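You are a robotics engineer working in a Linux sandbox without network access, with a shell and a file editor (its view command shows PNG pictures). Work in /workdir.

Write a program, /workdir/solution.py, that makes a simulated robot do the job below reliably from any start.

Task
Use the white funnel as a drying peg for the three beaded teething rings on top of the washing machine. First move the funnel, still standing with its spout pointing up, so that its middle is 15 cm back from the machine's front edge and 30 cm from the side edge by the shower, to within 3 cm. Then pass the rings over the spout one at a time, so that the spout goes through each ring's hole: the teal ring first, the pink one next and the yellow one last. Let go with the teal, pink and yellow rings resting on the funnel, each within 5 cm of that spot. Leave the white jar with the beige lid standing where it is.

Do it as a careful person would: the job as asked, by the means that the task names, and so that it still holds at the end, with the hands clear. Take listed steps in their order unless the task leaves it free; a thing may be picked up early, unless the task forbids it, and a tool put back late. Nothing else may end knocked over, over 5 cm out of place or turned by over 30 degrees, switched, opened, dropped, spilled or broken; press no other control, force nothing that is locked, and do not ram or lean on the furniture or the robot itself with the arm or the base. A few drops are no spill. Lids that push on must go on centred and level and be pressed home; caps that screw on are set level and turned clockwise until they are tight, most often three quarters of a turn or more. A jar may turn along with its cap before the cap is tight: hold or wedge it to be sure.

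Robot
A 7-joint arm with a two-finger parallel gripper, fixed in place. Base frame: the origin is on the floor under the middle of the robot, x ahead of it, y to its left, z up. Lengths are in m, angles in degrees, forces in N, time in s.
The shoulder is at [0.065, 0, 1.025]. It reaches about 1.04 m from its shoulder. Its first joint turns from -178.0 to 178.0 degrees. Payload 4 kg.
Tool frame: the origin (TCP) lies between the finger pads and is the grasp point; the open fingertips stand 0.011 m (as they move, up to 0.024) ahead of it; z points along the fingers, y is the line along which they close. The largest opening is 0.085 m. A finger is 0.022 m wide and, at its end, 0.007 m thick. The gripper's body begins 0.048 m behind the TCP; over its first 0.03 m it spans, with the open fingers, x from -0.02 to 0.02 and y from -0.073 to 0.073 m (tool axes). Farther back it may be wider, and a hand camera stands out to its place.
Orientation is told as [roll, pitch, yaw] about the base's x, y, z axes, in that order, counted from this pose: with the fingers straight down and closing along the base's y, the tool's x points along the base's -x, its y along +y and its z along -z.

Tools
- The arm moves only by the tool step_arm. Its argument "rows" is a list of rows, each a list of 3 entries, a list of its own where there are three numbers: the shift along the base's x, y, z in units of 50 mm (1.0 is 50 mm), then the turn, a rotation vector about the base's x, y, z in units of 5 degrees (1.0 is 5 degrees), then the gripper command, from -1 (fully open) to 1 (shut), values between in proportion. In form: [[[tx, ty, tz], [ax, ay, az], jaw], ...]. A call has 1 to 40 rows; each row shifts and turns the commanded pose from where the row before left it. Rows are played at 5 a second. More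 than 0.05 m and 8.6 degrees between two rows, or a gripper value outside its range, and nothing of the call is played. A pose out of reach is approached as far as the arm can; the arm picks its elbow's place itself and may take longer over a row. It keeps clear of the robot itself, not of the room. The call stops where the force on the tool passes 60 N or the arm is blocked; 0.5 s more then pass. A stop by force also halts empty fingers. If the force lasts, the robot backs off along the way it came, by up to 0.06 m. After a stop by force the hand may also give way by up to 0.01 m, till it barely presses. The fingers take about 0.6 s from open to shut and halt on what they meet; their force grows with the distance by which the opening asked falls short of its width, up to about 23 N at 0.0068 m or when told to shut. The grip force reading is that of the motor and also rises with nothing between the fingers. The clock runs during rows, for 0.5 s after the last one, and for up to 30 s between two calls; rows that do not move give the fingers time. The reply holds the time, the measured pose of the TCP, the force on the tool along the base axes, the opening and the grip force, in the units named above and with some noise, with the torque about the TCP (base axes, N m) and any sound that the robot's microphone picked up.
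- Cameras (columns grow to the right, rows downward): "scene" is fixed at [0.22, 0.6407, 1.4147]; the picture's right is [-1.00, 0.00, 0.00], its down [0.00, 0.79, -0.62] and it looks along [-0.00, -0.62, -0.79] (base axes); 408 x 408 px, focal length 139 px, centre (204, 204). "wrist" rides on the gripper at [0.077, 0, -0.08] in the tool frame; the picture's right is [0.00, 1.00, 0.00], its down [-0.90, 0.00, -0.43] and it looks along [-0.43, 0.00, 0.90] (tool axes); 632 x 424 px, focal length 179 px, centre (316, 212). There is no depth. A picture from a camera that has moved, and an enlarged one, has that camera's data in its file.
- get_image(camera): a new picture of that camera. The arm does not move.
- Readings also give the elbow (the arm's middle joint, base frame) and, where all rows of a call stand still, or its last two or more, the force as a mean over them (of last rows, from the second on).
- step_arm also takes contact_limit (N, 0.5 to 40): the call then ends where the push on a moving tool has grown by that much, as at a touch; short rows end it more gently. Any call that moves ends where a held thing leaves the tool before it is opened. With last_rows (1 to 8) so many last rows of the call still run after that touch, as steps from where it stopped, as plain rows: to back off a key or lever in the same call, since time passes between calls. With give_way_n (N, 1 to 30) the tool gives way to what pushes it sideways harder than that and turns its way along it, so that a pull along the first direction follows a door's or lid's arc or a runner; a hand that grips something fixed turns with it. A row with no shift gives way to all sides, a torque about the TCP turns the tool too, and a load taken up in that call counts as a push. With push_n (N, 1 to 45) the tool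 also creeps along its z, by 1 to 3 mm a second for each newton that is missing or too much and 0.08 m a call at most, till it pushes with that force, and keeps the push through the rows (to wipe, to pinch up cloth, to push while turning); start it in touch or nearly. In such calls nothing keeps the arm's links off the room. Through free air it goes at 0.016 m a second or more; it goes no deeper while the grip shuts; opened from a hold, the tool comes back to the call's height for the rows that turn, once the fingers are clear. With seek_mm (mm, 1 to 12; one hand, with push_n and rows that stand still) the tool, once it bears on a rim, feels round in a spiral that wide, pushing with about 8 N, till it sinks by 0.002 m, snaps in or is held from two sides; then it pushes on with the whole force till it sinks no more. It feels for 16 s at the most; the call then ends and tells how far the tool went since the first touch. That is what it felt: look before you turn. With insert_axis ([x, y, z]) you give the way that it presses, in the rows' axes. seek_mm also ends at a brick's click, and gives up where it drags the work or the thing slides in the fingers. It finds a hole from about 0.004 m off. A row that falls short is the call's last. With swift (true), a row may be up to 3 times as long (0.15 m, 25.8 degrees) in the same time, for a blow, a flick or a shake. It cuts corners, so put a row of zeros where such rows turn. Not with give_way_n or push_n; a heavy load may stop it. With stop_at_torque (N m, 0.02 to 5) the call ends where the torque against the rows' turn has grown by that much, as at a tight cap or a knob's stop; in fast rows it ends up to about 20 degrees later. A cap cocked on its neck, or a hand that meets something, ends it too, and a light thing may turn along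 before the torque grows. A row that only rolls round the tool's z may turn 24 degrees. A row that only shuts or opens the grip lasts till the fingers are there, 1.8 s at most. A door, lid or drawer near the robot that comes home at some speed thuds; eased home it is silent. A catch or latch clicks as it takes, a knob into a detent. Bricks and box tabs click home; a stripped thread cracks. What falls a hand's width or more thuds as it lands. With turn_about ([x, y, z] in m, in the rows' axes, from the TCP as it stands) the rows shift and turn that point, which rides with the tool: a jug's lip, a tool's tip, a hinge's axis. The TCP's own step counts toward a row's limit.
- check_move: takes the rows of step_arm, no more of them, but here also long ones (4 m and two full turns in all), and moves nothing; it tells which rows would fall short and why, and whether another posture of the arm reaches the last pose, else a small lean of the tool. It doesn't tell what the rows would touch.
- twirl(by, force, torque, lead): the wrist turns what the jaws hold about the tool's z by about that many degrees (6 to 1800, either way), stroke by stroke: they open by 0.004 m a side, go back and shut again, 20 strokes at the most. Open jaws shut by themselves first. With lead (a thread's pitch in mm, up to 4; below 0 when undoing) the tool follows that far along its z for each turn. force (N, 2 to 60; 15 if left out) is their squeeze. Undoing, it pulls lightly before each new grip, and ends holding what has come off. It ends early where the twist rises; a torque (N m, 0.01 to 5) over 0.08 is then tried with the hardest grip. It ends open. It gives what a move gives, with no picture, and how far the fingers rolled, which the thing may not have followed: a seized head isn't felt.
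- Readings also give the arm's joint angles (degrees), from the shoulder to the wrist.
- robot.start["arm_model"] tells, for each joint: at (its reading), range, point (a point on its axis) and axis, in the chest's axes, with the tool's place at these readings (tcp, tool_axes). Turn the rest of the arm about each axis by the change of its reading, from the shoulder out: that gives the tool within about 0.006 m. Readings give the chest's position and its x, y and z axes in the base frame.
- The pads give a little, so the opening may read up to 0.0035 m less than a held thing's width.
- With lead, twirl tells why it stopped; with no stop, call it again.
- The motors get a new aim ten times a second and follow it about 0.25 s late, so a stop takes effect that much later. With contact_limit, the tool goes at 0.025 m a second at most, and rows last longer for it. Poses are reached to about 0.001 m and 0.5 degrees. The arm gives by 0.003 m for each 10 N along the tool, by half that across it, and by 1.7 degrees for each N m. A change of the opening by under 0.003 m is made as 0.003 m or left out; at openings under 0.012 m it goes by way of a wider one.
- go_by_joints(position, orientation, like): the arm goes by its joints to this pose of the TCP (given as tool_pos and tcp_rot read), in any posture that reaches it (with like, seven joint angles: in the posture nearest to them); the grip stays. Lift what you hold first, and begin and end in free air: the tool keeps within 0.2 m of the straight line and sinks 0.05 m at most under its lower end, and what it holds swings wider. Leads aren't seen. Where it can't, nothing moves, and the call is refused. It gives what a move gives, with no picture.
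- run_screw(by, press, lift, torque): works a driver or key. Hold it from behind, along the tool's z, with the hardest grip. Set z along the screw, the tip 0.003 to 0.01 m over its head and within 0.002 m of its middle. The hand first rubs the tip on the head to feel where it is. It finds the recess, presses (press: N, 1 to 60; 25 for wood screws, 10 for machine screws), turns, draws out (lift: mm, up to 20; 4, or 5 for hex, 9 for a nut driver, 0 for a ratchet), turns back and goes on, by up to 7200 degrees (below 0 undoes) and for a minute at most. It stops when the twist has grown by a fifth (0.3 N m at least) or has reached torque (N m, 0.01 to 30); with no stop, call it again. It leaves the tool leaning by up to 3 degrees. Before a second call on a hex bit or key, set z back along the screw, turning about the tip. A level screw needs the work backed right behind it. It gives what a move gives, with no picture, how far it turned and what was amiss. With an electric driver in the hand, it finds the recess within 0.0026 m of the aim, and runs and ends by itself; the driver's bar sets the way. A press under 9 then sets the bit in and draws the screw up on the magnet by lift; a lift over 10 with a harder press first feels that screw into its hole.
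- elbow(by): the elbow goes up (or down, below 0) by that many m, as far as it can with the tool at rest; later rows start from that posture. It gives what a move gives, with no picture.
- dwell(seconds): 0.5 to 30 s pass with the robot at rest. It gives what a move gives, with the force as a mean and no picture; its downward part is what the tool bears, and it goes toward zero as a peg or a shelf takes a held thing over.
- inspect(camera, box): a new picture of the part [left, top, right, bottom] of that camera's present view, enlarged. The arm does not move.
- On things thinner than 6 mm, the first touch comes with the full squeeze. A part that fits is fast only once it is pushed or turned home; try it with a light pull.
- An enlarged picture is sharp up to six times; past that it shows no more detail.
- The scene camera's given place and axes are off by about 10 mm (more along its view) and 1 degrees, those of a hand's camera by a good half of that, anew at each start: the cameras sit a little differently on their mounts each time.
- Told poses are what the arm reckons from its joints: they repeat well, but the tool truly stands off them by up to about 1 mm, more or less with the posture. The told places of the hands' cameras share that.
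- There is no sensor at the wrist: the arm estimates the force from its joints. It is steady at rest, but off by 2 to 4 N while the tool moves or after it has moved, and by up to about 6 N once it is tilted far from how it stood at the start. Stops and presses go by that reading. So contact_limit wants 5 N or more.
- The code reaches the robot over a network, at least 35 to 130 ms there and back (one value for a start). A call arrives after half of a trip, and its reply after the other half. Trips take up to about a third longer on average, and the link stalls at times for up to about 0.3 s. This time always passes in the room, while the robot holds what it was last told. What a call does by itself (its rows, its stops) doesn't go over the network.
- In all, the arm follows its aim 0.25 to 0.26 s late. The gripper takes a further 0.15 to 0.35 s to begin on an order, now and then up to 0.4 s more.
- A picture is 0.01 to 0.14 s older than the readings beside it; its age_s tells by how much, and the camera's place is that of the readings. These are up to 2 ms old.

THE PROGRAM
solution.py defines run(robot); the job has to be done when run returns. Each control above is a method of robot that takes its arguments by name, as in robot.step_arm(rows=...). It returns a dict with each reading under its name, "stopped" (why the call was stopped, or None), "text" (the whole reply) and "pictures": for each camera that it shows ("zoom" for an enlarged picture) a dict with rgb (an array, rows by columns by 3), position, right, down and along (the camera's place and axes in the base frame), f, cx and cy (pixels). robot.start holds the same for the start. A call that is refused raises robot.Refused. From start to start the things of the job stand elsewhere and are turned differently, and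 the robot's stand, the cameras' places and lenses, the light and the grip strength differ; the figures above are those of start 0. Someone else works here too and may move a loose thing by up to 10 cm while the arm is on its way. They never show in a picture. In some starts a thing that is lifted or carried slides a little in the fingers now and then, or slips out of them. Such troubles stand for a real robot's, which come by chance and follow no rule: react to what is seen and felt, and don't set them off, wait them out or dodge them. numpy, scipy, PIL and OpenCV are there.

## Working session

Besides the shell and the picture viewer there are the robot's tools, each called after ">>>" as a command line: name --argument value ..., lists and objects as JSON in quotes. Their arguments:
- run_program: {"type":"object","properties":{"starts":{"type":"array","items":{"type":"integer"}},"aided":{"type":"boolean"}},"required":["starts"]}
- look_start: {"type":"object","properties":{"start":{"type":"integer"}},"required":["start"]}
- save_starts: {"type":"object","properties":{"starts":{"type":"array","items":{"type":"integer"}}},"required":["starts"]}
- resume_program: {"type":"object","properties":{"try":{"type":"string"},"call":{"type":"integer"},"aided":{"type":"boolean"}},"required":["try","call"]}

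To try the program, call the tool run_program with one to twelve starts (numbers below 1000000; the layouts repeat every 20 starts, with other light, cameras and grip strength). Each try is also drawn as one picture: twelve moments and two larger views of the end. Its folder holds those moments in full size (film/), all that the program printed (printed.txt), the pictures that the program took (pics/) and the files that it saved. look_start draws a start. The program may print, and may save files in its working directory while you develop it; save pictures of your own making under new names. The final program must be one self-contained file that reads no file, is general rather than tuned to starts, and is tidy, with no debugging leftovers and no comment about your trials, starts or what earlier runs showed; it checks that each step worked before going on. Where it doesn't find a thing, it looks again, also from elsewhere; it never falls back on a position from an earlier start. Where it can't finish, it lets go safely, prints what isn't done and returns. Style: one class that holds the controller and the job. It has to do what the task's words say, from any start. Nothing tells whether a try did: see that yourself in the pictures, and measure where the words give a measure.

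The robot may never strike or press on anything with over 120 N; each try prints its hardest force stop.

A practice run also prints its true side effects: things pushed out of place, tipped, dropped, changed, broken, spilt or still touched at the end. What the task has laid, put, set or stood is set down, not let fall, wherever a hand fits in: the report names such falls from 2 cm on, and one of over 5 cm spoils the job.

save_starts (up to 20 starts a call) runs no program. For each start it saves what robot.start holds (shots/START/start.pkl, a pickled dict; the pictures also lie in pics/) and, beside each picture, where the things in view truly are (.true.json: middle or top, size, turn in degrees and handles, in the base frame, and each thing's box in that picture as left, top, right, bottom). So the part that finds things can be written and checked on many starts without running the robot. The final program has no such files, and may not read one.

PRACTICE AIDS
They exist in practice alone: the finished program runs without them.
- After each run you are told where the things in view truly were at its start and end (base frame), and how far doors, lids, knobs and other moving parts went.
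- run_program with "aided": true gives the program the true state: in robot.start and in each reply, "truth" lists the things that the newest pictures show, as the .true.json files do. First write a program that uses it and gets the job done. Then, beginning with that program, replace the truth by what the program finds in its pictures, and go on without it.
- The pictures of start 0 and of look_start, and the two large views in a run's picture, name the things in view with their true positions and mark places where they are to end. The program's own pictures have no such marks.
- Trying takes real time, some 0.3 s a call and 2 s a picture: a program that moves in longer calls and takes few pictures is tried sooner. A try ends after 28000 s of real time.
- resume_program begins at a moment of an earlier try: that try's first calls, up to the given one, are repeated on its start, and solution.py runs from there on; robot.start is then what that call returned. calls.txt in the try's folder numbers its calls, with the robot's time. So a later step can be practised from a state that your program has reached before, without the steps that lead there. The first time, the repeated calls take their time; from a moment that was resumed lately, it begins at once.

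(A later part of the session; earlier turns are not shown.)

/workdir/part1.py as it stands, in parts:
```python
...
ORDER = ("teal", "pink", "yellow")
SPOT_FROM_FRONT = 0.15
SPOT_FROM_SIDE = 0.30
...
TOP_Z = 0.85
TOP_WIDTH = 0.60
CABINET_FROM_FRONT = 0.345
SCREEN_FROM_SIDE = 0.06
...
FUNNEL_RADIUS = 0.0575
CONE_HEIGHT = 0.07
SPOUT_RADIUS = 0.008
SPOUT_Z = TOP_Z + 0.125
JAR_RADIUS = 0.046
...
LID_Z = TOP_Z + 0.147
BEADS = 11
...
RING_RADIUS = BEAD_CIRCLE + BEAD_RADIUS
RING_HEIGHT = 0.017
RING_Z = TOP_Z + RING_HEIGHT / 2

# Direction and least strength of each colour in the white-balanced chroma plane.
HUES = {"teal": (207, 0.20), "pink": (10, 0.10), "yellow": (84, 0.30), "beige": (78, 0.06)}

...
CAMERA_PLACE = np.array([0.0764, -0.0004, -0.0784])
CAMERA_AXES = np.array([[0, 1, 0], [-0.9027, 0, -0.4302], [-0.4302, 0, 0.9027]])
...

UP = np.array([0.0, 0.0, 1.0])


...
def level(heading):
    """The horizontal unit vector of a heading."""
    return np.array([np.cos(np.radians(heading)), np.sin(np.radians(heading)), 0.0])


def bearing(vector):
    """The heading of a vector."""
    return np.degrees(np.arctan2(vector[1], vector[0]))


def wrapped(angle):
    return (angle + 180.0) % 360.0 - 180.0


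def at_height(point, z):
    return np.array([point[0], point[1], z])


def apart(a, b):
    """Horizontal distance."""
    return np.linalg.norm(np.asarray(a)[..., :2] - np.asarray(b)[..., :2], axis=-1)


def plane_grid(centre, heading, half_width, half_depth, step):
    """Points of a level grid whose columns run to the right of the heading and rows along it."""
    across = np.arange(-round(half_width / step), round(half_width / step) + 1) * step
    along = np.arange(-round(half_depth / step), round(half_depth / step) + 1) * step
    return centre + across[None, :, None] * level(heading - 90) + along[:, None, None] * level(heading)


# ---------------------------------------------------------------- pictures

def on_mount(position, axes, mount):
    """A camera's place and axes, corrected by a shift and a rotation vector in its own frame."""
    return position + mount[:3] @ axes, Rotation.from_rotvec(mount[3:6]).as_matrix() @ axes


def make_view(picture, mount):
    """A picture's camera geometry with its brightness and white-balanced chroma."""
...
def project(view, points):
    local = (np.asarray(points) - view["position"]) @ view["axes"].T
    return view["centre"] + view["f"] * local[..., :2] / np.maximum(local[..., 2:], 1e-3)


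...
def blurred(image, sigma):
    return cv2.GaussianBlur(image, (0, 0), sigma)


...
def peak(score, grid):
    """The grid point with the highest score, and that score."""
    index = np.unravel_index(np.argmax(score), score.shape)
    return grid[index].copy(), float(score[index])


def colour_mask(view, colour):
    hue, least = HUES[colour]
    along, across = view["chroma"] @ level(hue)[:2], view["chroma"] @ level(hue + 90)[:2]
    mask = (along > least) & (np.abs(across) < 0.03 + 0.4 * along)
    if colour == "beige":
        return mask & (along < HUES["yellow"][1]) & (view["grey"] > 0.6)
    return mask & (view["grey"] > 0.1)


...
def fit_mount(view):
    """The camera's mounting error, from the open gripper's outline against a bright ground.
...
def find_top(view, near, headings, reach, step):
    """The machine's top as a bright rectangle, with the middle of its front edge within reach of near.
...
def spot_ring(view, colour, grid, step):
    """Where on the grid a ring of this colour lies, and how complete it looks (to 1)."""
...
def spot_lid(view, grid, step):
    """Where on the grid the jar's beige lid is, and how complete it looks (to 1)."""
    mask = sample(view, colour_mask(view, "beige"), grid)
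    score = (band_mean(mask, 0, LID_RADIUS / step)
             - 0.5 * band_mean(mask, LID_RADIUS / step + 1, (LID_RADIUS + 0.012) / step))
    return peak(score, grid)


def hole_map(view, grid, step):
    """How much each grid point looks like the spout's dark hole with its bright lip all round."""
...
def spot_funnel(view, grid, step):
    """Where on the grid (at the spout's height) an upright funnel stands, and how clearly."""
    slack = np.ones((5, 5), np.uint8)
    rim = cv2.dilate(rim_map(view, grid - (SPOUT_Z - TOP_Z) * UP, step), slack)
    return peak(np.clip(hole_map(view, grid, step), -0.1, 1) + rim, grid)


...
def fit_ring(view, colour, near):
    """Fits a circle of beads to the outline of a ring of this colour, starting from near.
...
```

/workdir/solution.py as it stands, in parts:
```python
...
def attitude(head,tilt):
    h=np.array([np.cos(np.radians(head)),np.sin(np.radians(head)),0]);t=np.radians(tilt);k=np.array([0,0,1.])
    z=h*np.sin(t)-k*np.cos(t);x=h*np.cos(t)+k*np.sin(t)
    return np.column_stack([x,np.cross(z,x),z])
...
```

View /workdir/v/a.png

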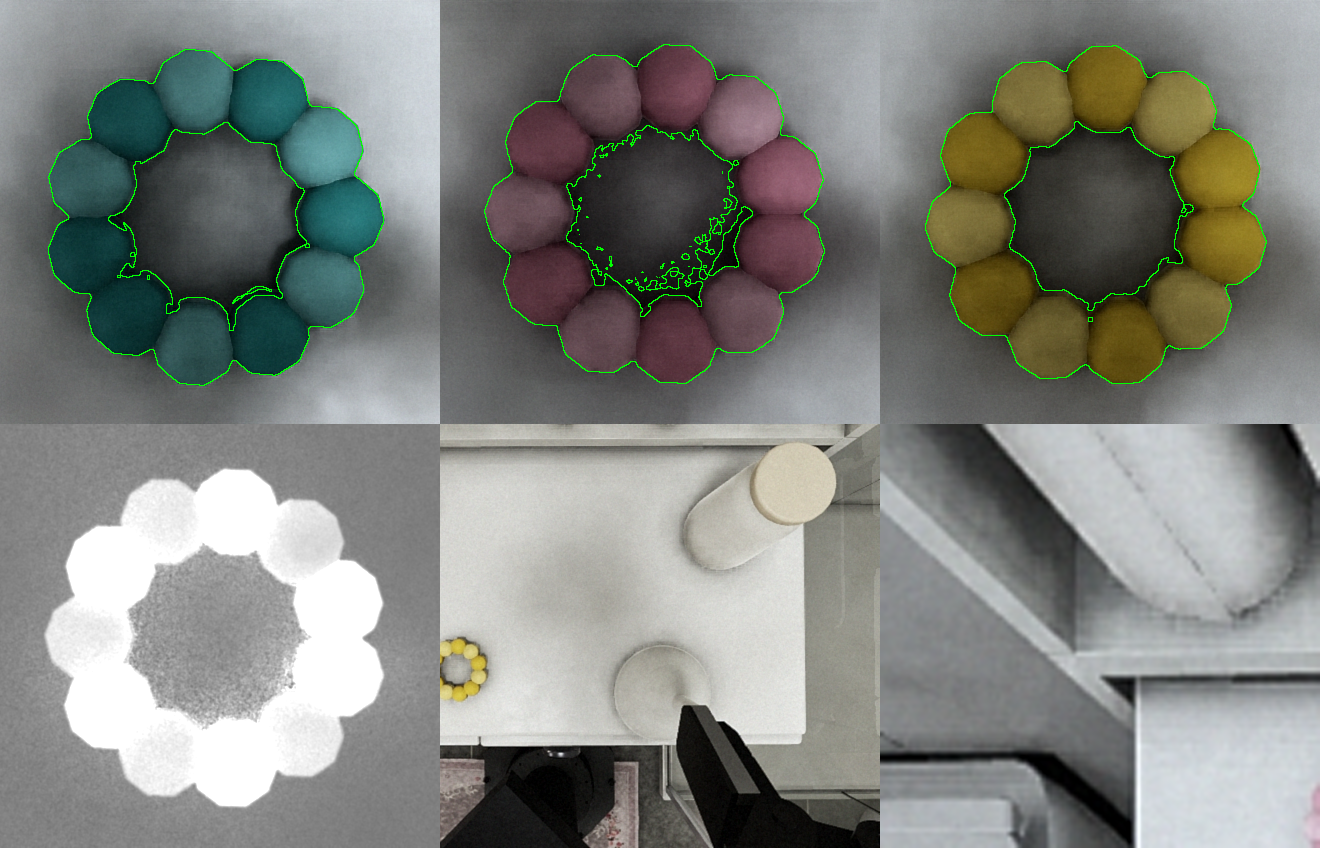

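```bash
cd /workdir; python3 - <<'EOF'
s=open('part1.py').read()
s=s.replace('HUES = {"teal": (207, 0.20), "pink": (10, 0.10), "yellow": (84, 0.30), "beige": (78, 0.06)}','HUES = {"teal": (207, 0.15), "pink": (10, 0.075), "yellow": (84, 0.28), "beige": (78, 0.04)}')
s=s.replace("mask = (along > least) &","mask = (along > least + 0.02 / view[\"grey\"]) &")
s=s.replace("return peak(np.clip(hole_map(view, grid, step), -0.1, 1) + rim, grid)","return peak(rim * (1 + 2 * np.clip(hole_map(view, grid, step), 0, 1)), grid)")
s=s.replace('''UP = np.array([0.0, 0.0, 1.0])
''','''# The robot and how it is driven.
SHOULDER = np.array([0.065, 0.0, 1.025])
WRIST_BEHIND_TCP = 0.31
WRIST_REACH = (0.26, 0.70)
FULL_OPENING = 0.085
SPOUT_OPENING = 0.045
TILT = 25.0
TRAVEL_Z = LID_Z + 0.04
TOUCH = 7.0
ROW_TIME, ROW_SHIFT, ROW_TURN, MOST_ROWS = 0.2, 0.05, 5.0, 40

UP = np.array([0.0, 0.0, 1.0])
''')
s=s.replace('''# ---------------------------------------------------------------- pictures
''','''def attitude(heading, tilt):
    """Tool axes (columns) with the fingers leaning forward along the heading and the camera on top."""
    sin, cos = np.sin(np.radians(tilt)), np.cos(np.radians(tilt))
    ahead = level(heading)
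    return np.column_stack([cos * ahead + sin * UP, level(heading - 90), sin * ahead - cos * UP])


def hand_balls(opening):
    """The hand, its camera and the wrist as balls (x, y, z, radius) in the tool frame."""
    half = opening / 2
    tip = 0.011 + 0.013 * np.sqrt(max(0.0, 1 - opening / FULL_OPENING))
    side = [(x, half + 0.0035, tip - 0.0035, 0.004) for x in (-0.0075, 0, 0.0075)]
    side += [(x, half + 0.007, tip - back, 0.007) for x in (-0.005, 0.005) for back in (0.015, 0.028)]
    side += [(x, half + 0.014, tip - 0.045, 0.014) for x in (-0.006, 0.006)]
    side += [(0, 0.042 + half / 4, -0.063, 0.022), (0, 0.045, -0.09, 0.022), (0, 0.02, -0.068, 0.02),
             (0.055, 0.025, -0.17, 0.03)]
    middle = [(0.083, 0, -0.092, 0.03), (0.055, 0, -0.115, 0.02), (0, 0, -0.11, 0.042), (0, 0, -0.16, 0.048),
              (0, 0, -0.22, 0.05), (0, 0, -WRIST_BEHIND_TCP, 0.065)]
    return np.vstack([side, np.array(side) * [1, -1, 1, 1], middle])


def off_post(points, post):
    """Distance of points from an upright cylinder, given as (place, radius, height of its top)."""
    place, radius, top = post
    beside, above = apart(points, place) - radius, points[..., 2] - top
    return np.hypot(np.maximum(beside, 0), np.maximum(above, 0)) + np.minimum(np.maximum(beside, above), 0)


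def seat_z(number):
    """Height of a ring's centre on the funnel; the lowest ring has number 0."""
    return FIRST_SEAT_Z + number * RING_HEIGHT


# ---------------------------------------------------------------- pictures
''')
s=s.replace("RING_Z = TOP_Z + RING_HEIGHT / 2\n","RING_Z = TOP_Z + RING_HEIGHT / 2\nFIRST_SEAT_Z = TOP_Z + 0.058\n")
open('part1.py','w').write(s)
EOF
cat > part2.py <<'EOF'


# ---------------------------------------------------------------- the job

class RingPegJob:
    """Drives the arm and does the job. A step that cannot go on raises RuntimeError."""

    def __init__(self, robot):
        self.robot = robot
        self.lens = robot.start["pictures"]["wrist"]
        self.mount = np.zeros(6)
        self.opening = FULL_OPENING
        self.heading = bearing(robot.start["tool_pos"] - SHOULDER) + robot.start["joint angles"][6]
        self.read(robot.start)
        self.front = None       # middle of the top's front edge
        self.back = None        # heading from the machine's front to its back
        self.funnel = None      # tip of the spout
        self.jar = None
        self.loose = {}         # colour: centre of each ring that is not on the funnel
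        self.stack = []         # colours on the funnel, lowest first
        self.held = None        # "funnel" or a ring's colour

    # ------------------------------------------------------------ motion

    def read(self, reply):
        self.position = np.array(reply["tool_pos"], float)
        self.axes = Rotation.from_euler("xyz", reply["tcp_rot"], degrees=True).as_matrix() * [-1, 1, -1]
        self.heading += wrapped(bearing(self.axes[:, 1]) + 90 - self.heading)
        self.tilt = np.degrees(np.arctan2(self.axes[2, 0], -self.axes[2, 2]))
        self.width = reply["width"]

    def play(self, steps, **options):
        """Plays (shift, rotation vector) steps at the present opening; False if they were cut short."""
        jaw = 1 - 2 * self.opening / FULL_OPENING
        rows = [[(shift / ROW_SHIFT).tolist(), (turn / ROW_TURN).tolist(), jaw] for shift, turn in steps]
        for first in range(0, len(rows), MOST_ROWS):
            reply = self.robot.step_arm(rows=rows[first:first + MOST_ROWS], **options)
            self.read(reply)
            if reply["stopped"]:
                return False
        return True

    def move(self, position, heading=None, tilt=TILT, speed=0.15, **options):
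        """Eases along a straight line to a pose; False if it was stopped or fell short."""
        heading = self.heading if heading is None else heading
        shift = position - self.position
        turn = np.array([heading - self.heading, tilt - self.tilt])
        roll = Rotation.from_matrix(self.axes @ attitude(self.heading, self.tilt).T).as_rotvec()
        swing = np.linalg.norm(turn) + np.degrees(np.linalg.norm(roll))
        count = int(np.ceil(max(np.linalg.norm(shift) / speed / ROW_TIME, swing / 5, 1)))
        done = np.r_[(1 - np.cos(np.linspace(0, np.pi, count + 1))) / 2, 1]
        poses = [Rotation.from_rotvec(roll * (1 - part))
                 * Rotation.from_matrix(attitude(*([self.heading, self.tilt] + part * turn))) for part in done]
        steps = [(shift * part, (after * before.inv()).as_rotvec(degrees=True))
                 for part, before, after in zip(np.diff(done), poses, poses[1:])]
        return self.play(steps, **options) and np.linalg.norm(position - self.position) < 0.005

    def settle_at(self, position, heading=None, tilt=TILT):
        """Moves slowly to a pose nearby and corrects what the arm falls short by."""
        for _ in range(3):
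            if not self.move(position, heading, tilt, speed=0.06):
                return False
            if np.linalg.norm(position - self.position) < 0.0008:
                break
        return True

    def set_opening(self, opening):
        self.opening = opening
        self.play([(np.zeros(3), np.zeros(3))] * 4)

    def let_go(self, opening=FULL_OPENING):
        self.set_opening(opening)
        self.held = None

    def rise(self):
        """Straight up until the hand is over everything on the top."""
        return self.position[2] > TRAVEL_Z - 0.005 or self.move(at_height(self.position, TRAVEL_Z), tilt=self.tilt)

    def travel(self, position, heading, tilt=TILT):
        """Up, then over the things to a pose at or above the travel height."""
        return self.rise() and self.move(position, heading, tilt)

    # ------------------------------------------------------------ planning

    def on_top(self, right, back, z):
        """The point so far right of the front edge's middle and so far back from it."""
        return at_height(self.front + right * level(self.back - 90) + back * level(self.back), z)

    def top_coordinates(self, points):
        return (points - self.front) @ level(self.back - 90), (points - self.front) @ level(self.back)

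    def inside_edges(self, points):
        """How far points lie inside the free part of the top."""
        right, back = self.top_coordinates(points)
        return np.minimum(TOP_WIDTH / 2 - np.abs(right), np.minimum(back, CABINET_FROM_FRONT - back))

    def spot(self):
        """Where the funnel belongs; the shower is on the right of the machine."""
        return self.on_top(TOP_WIDTH / 2 - SPOT_FROM_SIDE, SPOT_FROM_FRONT, SPOUT_Z)

    def posts(self, ignore=()):
        """The things on the top as upright cylinders."""
        posts = [(centre, RING_RADIUS, 2 * centre[2] - TOP_Z)
                 for colour, centre in self.loose.items() if colour not in ignore]
        if self.jar is not None:
            posts.append((self.jar, JAR_RADIUS, LID_Z))
        if self.funnel is not None and "funnel" not in ignore:
            radii = np.linspace(FUNNEL_RADIUS, SPOUT_RADIUS, 6)
            tops = np.r_[TOP_Z + np.arange(1, 6) * CONE_HEIGHT / 5, SPOUT_Z]
            posts += [(self.funnel, radius, top) for radius, top in zip(radii, tops)]
            if self.stack:
                posts.append((self.funnel, RING_RADIUS, seat_z(len(self.stack) - 0.5)))
        return posts

    def room(self, positions, heading, opening, ignore):
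        """The least gap that the hand has to things, cabinet and shower screen at each position."""
        balls = hand_balls(opening)
        centres = positions[..., None, :] + balls[:, :3] @ attitude(heading, TILT).T
        right, back = self.top_coordinates(centres)
        gaps = [CABINET_FROM_FRONT - back, TOP_WIDTH / 2 + SCREEN_FROM_SIDE - right]
        gaps += [off_post(centres, post) for post in self.posts(ignore)]
        return (np.min(gaps, 0) - balls[:, 3]).min(-1)

    def best_heading(self, positions, opening, ignore, among=None):
        """The heading that leaves the hand room at all positions and suits the arm."""
        positions = np.atleast_2d(positions)
        outward = bearing(positions.mean(0) - SHOULDER)

        def merit(heading):
            reach = np.linalg.norm(positions - WRIST_BEHIND_TCP * attitude(heading, TILT)[:, 2] - SHOULDER, axis=1)
            ease = min(reach.min() - WRIST_REACH[0], WRIST_REACH[1] - reach.max(), 0.015)
            room = self.room(positions, heading, opening, ignore).min()
            return 2 * min(room, 0.008) + min(room, 0.025) + ease - 1e-4 * abs(heading - outward)

        offsets = np.arange(-100.0, 101, 4) if among is None else wrapped(np.asarray(among) - outward)
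        return max(outward + offsets[np.abs(offsets) <= 110], key=merit)

    def gap_to_things(self, points, radius, ignore, above=TOP_Z):
        """The gap that a disc, carried at a height, has to the things at each of the points."""
        gaps = [apart(points, place) - size - radius for place, size, top in self.posts(ignore) if top > above]
        return np.min(gaps + [np.ones(points.shape[:-1])], 0)

    def funnel_target(self):
        """The spot, shifted a little if something stands very close to it, and the gap there."""
        places = plane_grid(self.spot(), self.back, 0.016, 0.016, 0.002).reshape(-1, 3)
        places = places[apart(places, self.spot()) <= 0.0161]
        gaps = self.gap_to_things(places, FUNNEL_RADIUS, ["funnel"])
        best = np.argmax(2 * np.minimum(gaps, 0.008) - apart(places, self.spot()))
        return places[best], gaps[best]

    def funnel_route(self, target):
        """The lowest lift and a corner point with which the funnel gets to the target untouched."""
        corners = plane_grid(self.on_top(0, 0.16, SPOUT_Z), self.back, 0.24, 0.10, 0.02).reshape(-1, 3)
        corners = np.vstack([(self.funnel + target) / 2, corners])
        ways = np.concatenate([np.linspace(self.funnel, corners, 20), np.linspace(corners, target, 20)])
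        length = apart(corners, self.funnel) + apart(corners, target)
        for lift in (0.008, RING_HEIGHT + 0.012, LID_Z - TOP_Z + 0.015):
            gaps = self.gap_to_things(ways, FUNNEL_RADIUS, ["funnel"], TOP_Z + lift - 0.005)
            clear = gaps.min(0) >= min(0.012, gaps[0, 0] - 0.001, gaps[-1, 0] - 0.001)
            if clear.any():
                break
        return lift, corners[np.argmin(length + ~clear)]

    def free_place(self, colour):
        """A place on the top, near the hand and off the funnel's spot, with room for a ring."""
        places = plane_grid(self.on_top(0, 0.16, RING_Z), self.back, 0.24, 0.10, 0.01).reshape(-1, 3)
        gaps = np.minimum(self.gap_to_things(places, RING_RADIUS, [colour]),
                          apart(places, self.spot()) - FUNNEL_RADIUS - RING_RADIUS)
        return places[np.argmax(np.minimum(gaps, 0.04) - 0.1 * apart(places, self.position))]

    # ------------------------------------------------------------ seeing

    def look(self):
        return make_view(self.robot.get_image(camera="wrist")["pictures"]["wrist"], self.mount)

    def enlarge(self, middle, half_height):
        """An enlarged view of the part of the wrist picture round a pixel."""
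        size = np.array(self.lens["rgb"].shape[1::-1])
        half = size * min(0.5, max(half_height / size[1], 1 / 12))
        middle = np.clip(middle, half, size - half)
        box = np.round(np.r_[middle - half, middle + half]).astype(int).tolist()
        return make_view(self.robot.inspect(camera="wrist", box=box)["pictures"]["zoom"], self.mount)

    def look_at(self, point, radius):
        """An enlarged view of everything within a radius of a point."""
        position, axes = on_mount(self.position + self.axes @ CAMERA_PLACE, CAMERA_AXES @ self.axes.T, self.mount)
        camera = {"position": position, "axes": axes, "f": self.lens["f"],
                  "centre": np.array([self.lens["cx"], self.lens["cy"]])}
        depth = max((point - position) @ axes[2], 0.02)
        return self.enlarge(project(camera, point), self.lens["f"] * radius / depth)

    def top_grid(self, z, step):
        return plane_grid(self.on_top(0, 0.165, z), self.back, 0.35, 0.215, step)

    def find_machine(self):
        """Looks round from near the shoulder for a top of the machine's size with rings on it."""
        first = make_view(self.lens, self.mount)
        grid = plane_grid(at_height(SHOULDER, RING_Z), 0, 0.9, 0.9, 0.004)
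        ring, clear = max((spot_ring(first, colour, grid, 0.004) for colour in ORDER), key=lambda seen: seen[1])
        outward = bearing((ring if clear > 0.6 else self.position) - SHOULDER)
        for azimuth in outward + np.array([0, -30, 30, -60, 60]):
            self.move(at_height(SHOULDER + 0.3 * level(azimuth), TOP_Z + 0.35), azimuth)
            view = self.look()
            rings = [centre for centre, clear in (spot_ring(view, colour, grid, 0.004) for colour in ORDER)
                     if clear > 0.6]
            if rings:
                near = at_height(np.mean(rings, 0), TOP_Z)
                headings = bearing(near - SHOULDER) + np.arange(-60, 61, 2.0)
                self.front, self.back, clear = find_top(view, near, headings, 0.4, 0.005)
                if clear > 0.35 and min(self.inside_edges(np.array(rings))) > -0.02:
                    return
        raise RuntimeError("the washing machine's top was not found")

    def calibrate(self):
        """Finds how the wrist camera sits on its mount, with the white top behind the gripper."""
        height, width = self.lens["rgb"].shape[:2]
        for right in (0.0, -0.07, 0.07):
            self.travel(self.on_top(right, 0.19, TRAVEL_Z + 0.02), self.back, 50.0)
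            self.mount = np.zeros(6)
            self.mount, share = fit_mount(self.enlarge(np.array([width / 2, height * 0.75]), height / 4))
            if share > 0.75:
                return
        raise RuntimeError("the wrist camera could not be calibrated")

    def measure_top(self):
        for back in (0.0, 0.05, -0.04):
            self.travel(self.on_top(0, back, TOP_Z + 0.33), self.back)
            front, heading, clear = find_top(self.look(), self.front, self.back + np.arange(-4, 4.1, 0.5), 0.04, 0.002)
            if clear > 0.4:
                self.front, self.back = front, heading
                return
        raise RuntimeError("the edges of the machine's top are not clear")

    def note_things(self, view):
        """Takes note of the jar and the loose rings that a view shows; returns their names."""
        seen = set()
        lid, clear = spot_lid(view, self.top_grid(LID_Z, 0.002), 0.002)
        if clear > 0.6:
            self.jar = lid
            seen.add("jar")
        grid = self.top_grid(RING_Z, 0.002)
        for colour in ORDER:
            centre, clear = spot_ring(view, colour, grid, 0.002)
            if clear > 0.6 and colour != self.held and colour not in self.stack:
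                self.loose[colour] = centre
                seen.add(colour)
        return seen

    def survey(self):
        """Looks over the whole top, from other places too while something is missing."""
        missing = {"jar", "funnel", *ORDER} - set(self.stack)
        for right, back in ((0, 0), (0.14, 0.04), (-0.14, 0.04), (0, 0.12)):
            place = self.on_top(right, back, TOP_Z + 0.33)
            if np.linalg.norm(place - self.position) > 0.005:
                self.travel(place, self.back)
            missing -= self.note_things(self.look())
            if "funnel" in missing:
                view = self.look_at(self.on_top(0, 0.15, TOP_Z), 0.27)
                tip, clear = spot_funnel(view, self.top_grid(SPOUT_Z, 0.001), 0.001)
                if clear > 0.55:
                    self.funnel = tip
                    missing.remove("funnel")
            if not missing:
                break
        return missing

    def see_spout(self, view, reach):
        """The spout's tip, if a view shows it within reach of where it was last seen."""
        grid = plane_grid(self.funnel, self.back, reach, reach, 0.0004)
        holes = blurred(hole_map(view, grid, 0.0004), 1.5)
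        tip, clear = peak(holes, grid)
        if clear < 0.3:
            return None
        weights = np.maximum(holes - 0.7 * clear, 0) * (apart(grid, tip) < 0.004)
        return np.tensordot(weights, grid, 2) / weights.sum()

    def hover_over_funnel(self, heading):
        """Brings the camera straight over the spout and measures it; returns that view, or None."""
        for _ in range(3):
            camera = attitude(heading, TILT) @ CAMERA_PLACE
            self.travel(at_height(self.funnel - camera, TRAVEL_Z + 0.01), heading)
            view = self.look_at(at_height(self.funnel, TOP_Z), 0.10)
            tip = self.see_spout(view, 0.04)
            if tip is None:
                return None
            moved, self.funnel = apart(tip, self.funnel), tip
            if moved < 0.012:
                return view
        return None

    # ------------------------------------------------------------ the funnel

    def move_funnel(self):
        """Takes the funnel by its spout and carries it, just off the top, to its spot."""
        grip_z = max(SPOUT_Z - 0.015, seat_z(len(self.stack) - 0.5) + 0.03)
        ends = np.array([at_height(self.funnel, grip_z), at_height(self.spot(), grip_z)])
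        heading = self.best_heading(np.linspace(*ends, 6), SPOUT_OPENING, ["funnel"])
        if self.hover_over_funnel(heading) is None:
            return
        self.note_things(self.look())
        target, gap = self.funnel_target()
        if gap < 0.002:
            return
        lift, corner = self.funnel_route(target)
        to_grip = (grip_z - SPOUT_Z) * UP - 0.004 * level(heading)
        self.opening = SPOUT_OPENING
        self.settle_at(at_height(self.funnel + to_grip, SPOUT_Z + 0.04), heading)
        tip = self.see_spout(self.look_at(self.funnel, 0.035), 0.02)
        if tip is None or apart(tip, self.funnel) > 0.008:
            return
        self.funnel = tip
        if not self.move(tip + to_grip, heading, speed=0.05, contact_limit=TOUCH):
            return
        self.set_opening(0.0)
        if not 0.006 < self.width < 0.022:
            self.let_go(SPOUT_OPENING)
            return
        self.held = "funnel"
        for point in (tip, corner, target):
            if not self.move(point + to_grip + lift * UP, heading, speed=0.06) or self.width < 0.006:
                break
        self.set_down()

    def set_down(self):
        """Lowers the funnel onto the top, where the hand is, and lets go."""
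        grip_z = max(SPOUT_Z - 0.015, seat_z(len(self.stack) - 0.5) + 0.03)
        if self.width > 0.006:
            self.move(at_height(self.position, grip_z), speed=0.03, contact_limit=TOUCH)
        self.let_go(SPOUT_OPENING)
        self.funnel = at_height(self.position + 0.004 * level(self.heading), SPOUT_Z)

    # ------------------------------------------------------------ the rings

    def ring_grip(self, centre, heading):
        """The TCP for pads that span a ring at its widest, just clear of what it lies on."""
        return centre + 0.012 * UP - 0.0025 * level(heading)

    def pick_ring(self, colour):
        """Grips a ring across its outside; True if it is in the hand."""
        centre = self.loose[colour]
        heading = self.best_heading(self.ring_grip(centre, self.back), FULL_OPENING, [colour])
        self.opening = FULL_OPENING
        self.travel(at_height(centre - 0.02 * level(heading), TRAVEL_Z), heading)
        self.note_things(self.look())
        ring = fit_ring(self.look_at(self.loose[colour], 0.07), colour, self.loose[colour])
        if ring is None:
            return False
        centre = self.loose[colour] = self.resting_centre(ring)
        among = ring["bead"] + 90 + np.arange(2 * BEADS) * 180 / BEADS
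        heading = self.best_heading(self.ring_grip(centre, heading), FULL_OPENING, [colour], among)
        self.move(at_height(self.ring_grip(centre, heading), TRAVEL_Z), heading)
        self.move(self.ring_grip(centre, heading) + 0.035 * UP, heading, speed=0.1)
        ring = fit_ring(self.look_at(centre, 0.055), colour, centre)
        if ring is None or apart(ring["centre"], centre) > 0.008:
            return False
        centre = self.loose[colour] = self.resting_centre(ring)
        grip = self.ring_grip(centre, heading)
        if not (self.settle_at(grip + 0.022 * UP, heading)
                and self.move(grip, heading, speed=0.03, contact_limit=TOUCH)):
            return False
        self.set_opening(0.0)
        if not self.has_ring():
            self.let_go()
            return False
        self.held = colour
        return True

    def resting_centre(self, ring):
        if ring["normal"][2] > np.cos(np.radians(10)) and ring["centre"][2] < RING_Z + 0.008:
            return at_height(ring["centre"], RING_Z)
        return ring["centre"]

    def has_ring(self):
        return 0.055 < self.width < 0.079

    def see_held_ring(self):
        """The held ring as it sits in the fingers now, and the view that shows it."""
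        expected = self.position - self.ring_grip(np.zeros(3), self.heading)
        view = self.look_at(expected, 0.06)
        return (fit_ring(view, self.held, expected) if self.has_ring() else None), view

    def carry_to_spout(self, heading):
        """Carries the held ring low toward the funnel, then up and over the spout."""
        low = self.position + (RING_HEIGHT + 0.01) * UP
        way = np.linspace(low, at_height(self.funnel, low[2]), 40)
        free = ((self.room(way, self.heading, self.width, [self.held]) > 0.012)
                & (self.gap_to_things(way, RING_RADIUS, [self.held]) > 0.015))
        last = max(0, np.argmin(free) - 1)
        over = self.ring_grip(self.funnel + 0.03 * UP, heading)
        return (self.move(low, speed=0.06) and (last < 2 or self.move(way[last], speed=0.08))
                and self.move(at_height(self.position, over[2]), speed=0.1) and self.move(over, heading, speed=0.08))

    def thread_ring(self, colour):
        """Passes the held ring over the spout, lowers it to its seat and lets go."""
        seat = at_height(self.funnel, seat_z(len(self.stack)))
        heading = self.best_heading(self.ring_grip(seat, self.back), FULL_OPENING, ["funnel", colour])
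        if not self.carry_to_spout(heading):
            return False
        for _ in range(4):
            ring, view = self.see_held_ring()
            tip = self.see_spout(view, 0.02)
            if ring is None or tip is None:
                return False
            self.funnel = tip
            miss = at_height(tip - ring["centre"], 0)
            if np.linalg.norm(miss) < 0.002:
                break
            self.settle_at(self.position + miss, heading)
        else:
            return False
        drop = ring["centre"][2] - seat[2]
        self.move(self.position + miss - drop * UP, heading, speed=0.04, contact_limit=TOUCH)
        self.see_held_ring()
        self.let_go()
        self.see_held_ring()
        return True

    # ------------------------------------------------------------ the whole job

    def run(self):
        self.find_machine()
        self.calibrate()
        self.measure_top()
        for _ in range(3):
            self.survey()
            if apart(self.funnel, self.spot()) < 0.02:
                break
            self.move_funnel()
        for colour in ORDER:
            for _ in range(3):
                if self.pick_ring(colour):
                    if self.thread_ring(colour):
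                        break
                    return
                self.survey()
            self.stack.append(colour)
            del self.loose[colour]
            view = self.hover_over_funnel(self.heading)
            if view is not None:
                fit_ring(view, colour, at_height(self.funnel, seat_z(len(self.stack) - 1)))
        self.survey()
        self.travel(self.on_top(0, 0.03, TRAVEL_Z), self.back, 55)
        self.look_at(self.funnel - 0.05 * UP, 0.08)


def run(robot):
    RingPegJob(robot).run()
EOF
cat > trace.py.txt <<'EOF'


_LOG = []
def _short(x):
    if isinstance(x, dict):
        return '{view}' if 'grey' in x else '{' + ' '.join(f'{k}={_short(v)}' for k, v in x.items()) + '}'
    if isinstance(x, np.ndarray):
        return str(np.round(x, 4).tolist()) if x.size < 8 else 'arr'
    if isinstance(x, (tuple, list)):
        return '(' + ', '.join(_short(v) for v in x) + ')'
    if isinstance(x, (float, np.floating)):
        return f'{x:.4g}'
    return str(x)
def _traced(name, f, skip, args=True):
    def g(*a, **k):
        r = f(*a, **k)
        _LOG.append(f"{name}({_short(a[skip:])[1:-1] if args else ''}) -> {_short(r)}")
        return r
    return g
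for _n in ('fit_ring', 'fit_mount'):
    globals()[_n] = _traced(_n, globals()[_n], 1)
for _n in ('find_top', 'spot_funnel'):
    globals()[_n] = _traced(_n, globals()[_n], 1, False)
for _n in ('see_spout', 'funnel_target', 'funnel_route', 'survey', 'pick_ring', 'thread_ring', 'note_things', 'move_funnel', 'free_place', 'lay_ring', 'check_ring', 'best_heading'):
    if hasattr(RingPegJob, _n):
        setattr(RingPegJob, _n, _traced(_n, getattr(RingPegJob, _n), 1, _n not in ('best_heading', 'see_spout', 'note_things')))
class _Spy:
    def __init__(s, robot):
        s.r = robot; s.start = robot.start; s.Refused = robot.Refused; s.n = 0
    def __getattr__(s, name):
        def g(**k):
            r = getattr(s.r, name)(**k); s.n += 1
            if 'tool_pos' in r:
                extra = [l for l in r['text'].split('\n') if l.split(':')[0] not in ('clock', 'tool_pos', 'tcp_rot', 'wrist_force', 'torque', 'width', 'grasp_force', 'joint angles', 'elbow', 'chest position', 'chest axes')]
                _LOG.append(f"#{s.n} t={r['clock']} n={len(k.get('rows', []))}{'c' if 'contact_limit' in k else ''} {r['tool_pos']} {r['tcp_rot']} F{r['wrist_force']} w={r['width']} g={r['grasp_force']} j={[round(j) for j in r['joint angles']]} {r['stopped'] or ''} {extra or ''}")
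            else:
                _LOG.append(f'#{s.n} {name}')
            if r.get('truth') and name != 'step_arm':
                _LOG.append('    truth ' + ' '.join(f"{t['name'][:4]}{t['centre']}/{t.get('tilt')}" for t in r['truth'] if t['name'] in ('funnel', 'teething ring')))
            return r
        return g
_run = run
def run(robot):
    try:
        _run(_Spy(robot))
    finally:
        open('trace.txt', 'w').write('\n'.join(_LOG) + '\n')
EOF
cat > build.sh <<'EOF'
#!/bin/bash
cd /workdir; cat part1.py part2.py > solution.py; [ "$1" = final ] || cat trace.py.txt >> solution.py; python3 -c "import solution"
EOF
chmod +x build.sh; ./build.sh
```

```text
(no output)
```

>>> run_program --starts '[3]' --aided true

```text
start 3: the program ran to its end; ended at 224 s after 176 calls; force stops 0; side effects: none; picture: runs/004_start3/film.png
truly, at the start (base frame, m): funnel middle [0.508, 0.291, 0.912], turned -126.0 degrees; washer top top [0.5, 0.363, 0.85], turned -45.0 degrees; teething ring middle [0.292, 0.496, 0.858], turned -176.0 degrees; teething ring middle [0.472, 0.559, 0.858], turned -29.0 degrees; teething ring middle [0.39, 0.433, 0.858], turned -25.0 degrees; scent bead jar middle [0.684, 0.325, 0.917], turned 9.0 degrees
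truly, at the end (base frame, m): funnel middle [0.508, 0.291, 0.912], turned -126.0 degrees; washer top top [0.5, 0.363, 0.85], turned -45.0 degrees; teething ring middle [0.342, 0.559, 0.858], turned -172.0 degrees; teething ring middle [0.47, 0.563, 0.858], turned -22.0 degrees; teething ring middle [0.387, 0.434, 0.858], turned -6.0 degrees; scent bead jar middle [0.684, 0.325, 0.917], turned 9.0 degrees; washer program dial middle [0.377, 0.24, 0.783], turned to 0.0 degrees (shut 0.0, open 310.0); jar lid middle [0.684, 0.325, 0.991], turned 9.0 degrees; detergent drawer middle [0.302, 0.464, 0.764], slid to 0.0 (shut 0.0, open 0.17); toilet roll middle [0.702, 0.552, 1.027], turned 53.0 degrees; toilet roll middle [0.615, 0.629, 1.027], turned -41.0 degrees; toilet roll middle [0.697, 0.55, 0.929], turned 6.0 degrees; toilet roll middle [0.78, 0.466, 1.027], turned 147.0 degrees; toilet roll middle [0.778, 0.467, 0.929], turned 100.0 degrees; toilet roll middle [0.618, 0.635, 0.929], turned -88.0 degrees
truly, parts that move: washer program dial turns from 0 (shut) to 310 (open) degrees: 0 at the start, 0 to 0 on the way, 0 at the end; detergent drawer slides from 0 (shut) to 170 (open) mm: 0 at the start, 0 to 0 on the way, 0 at the end
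```

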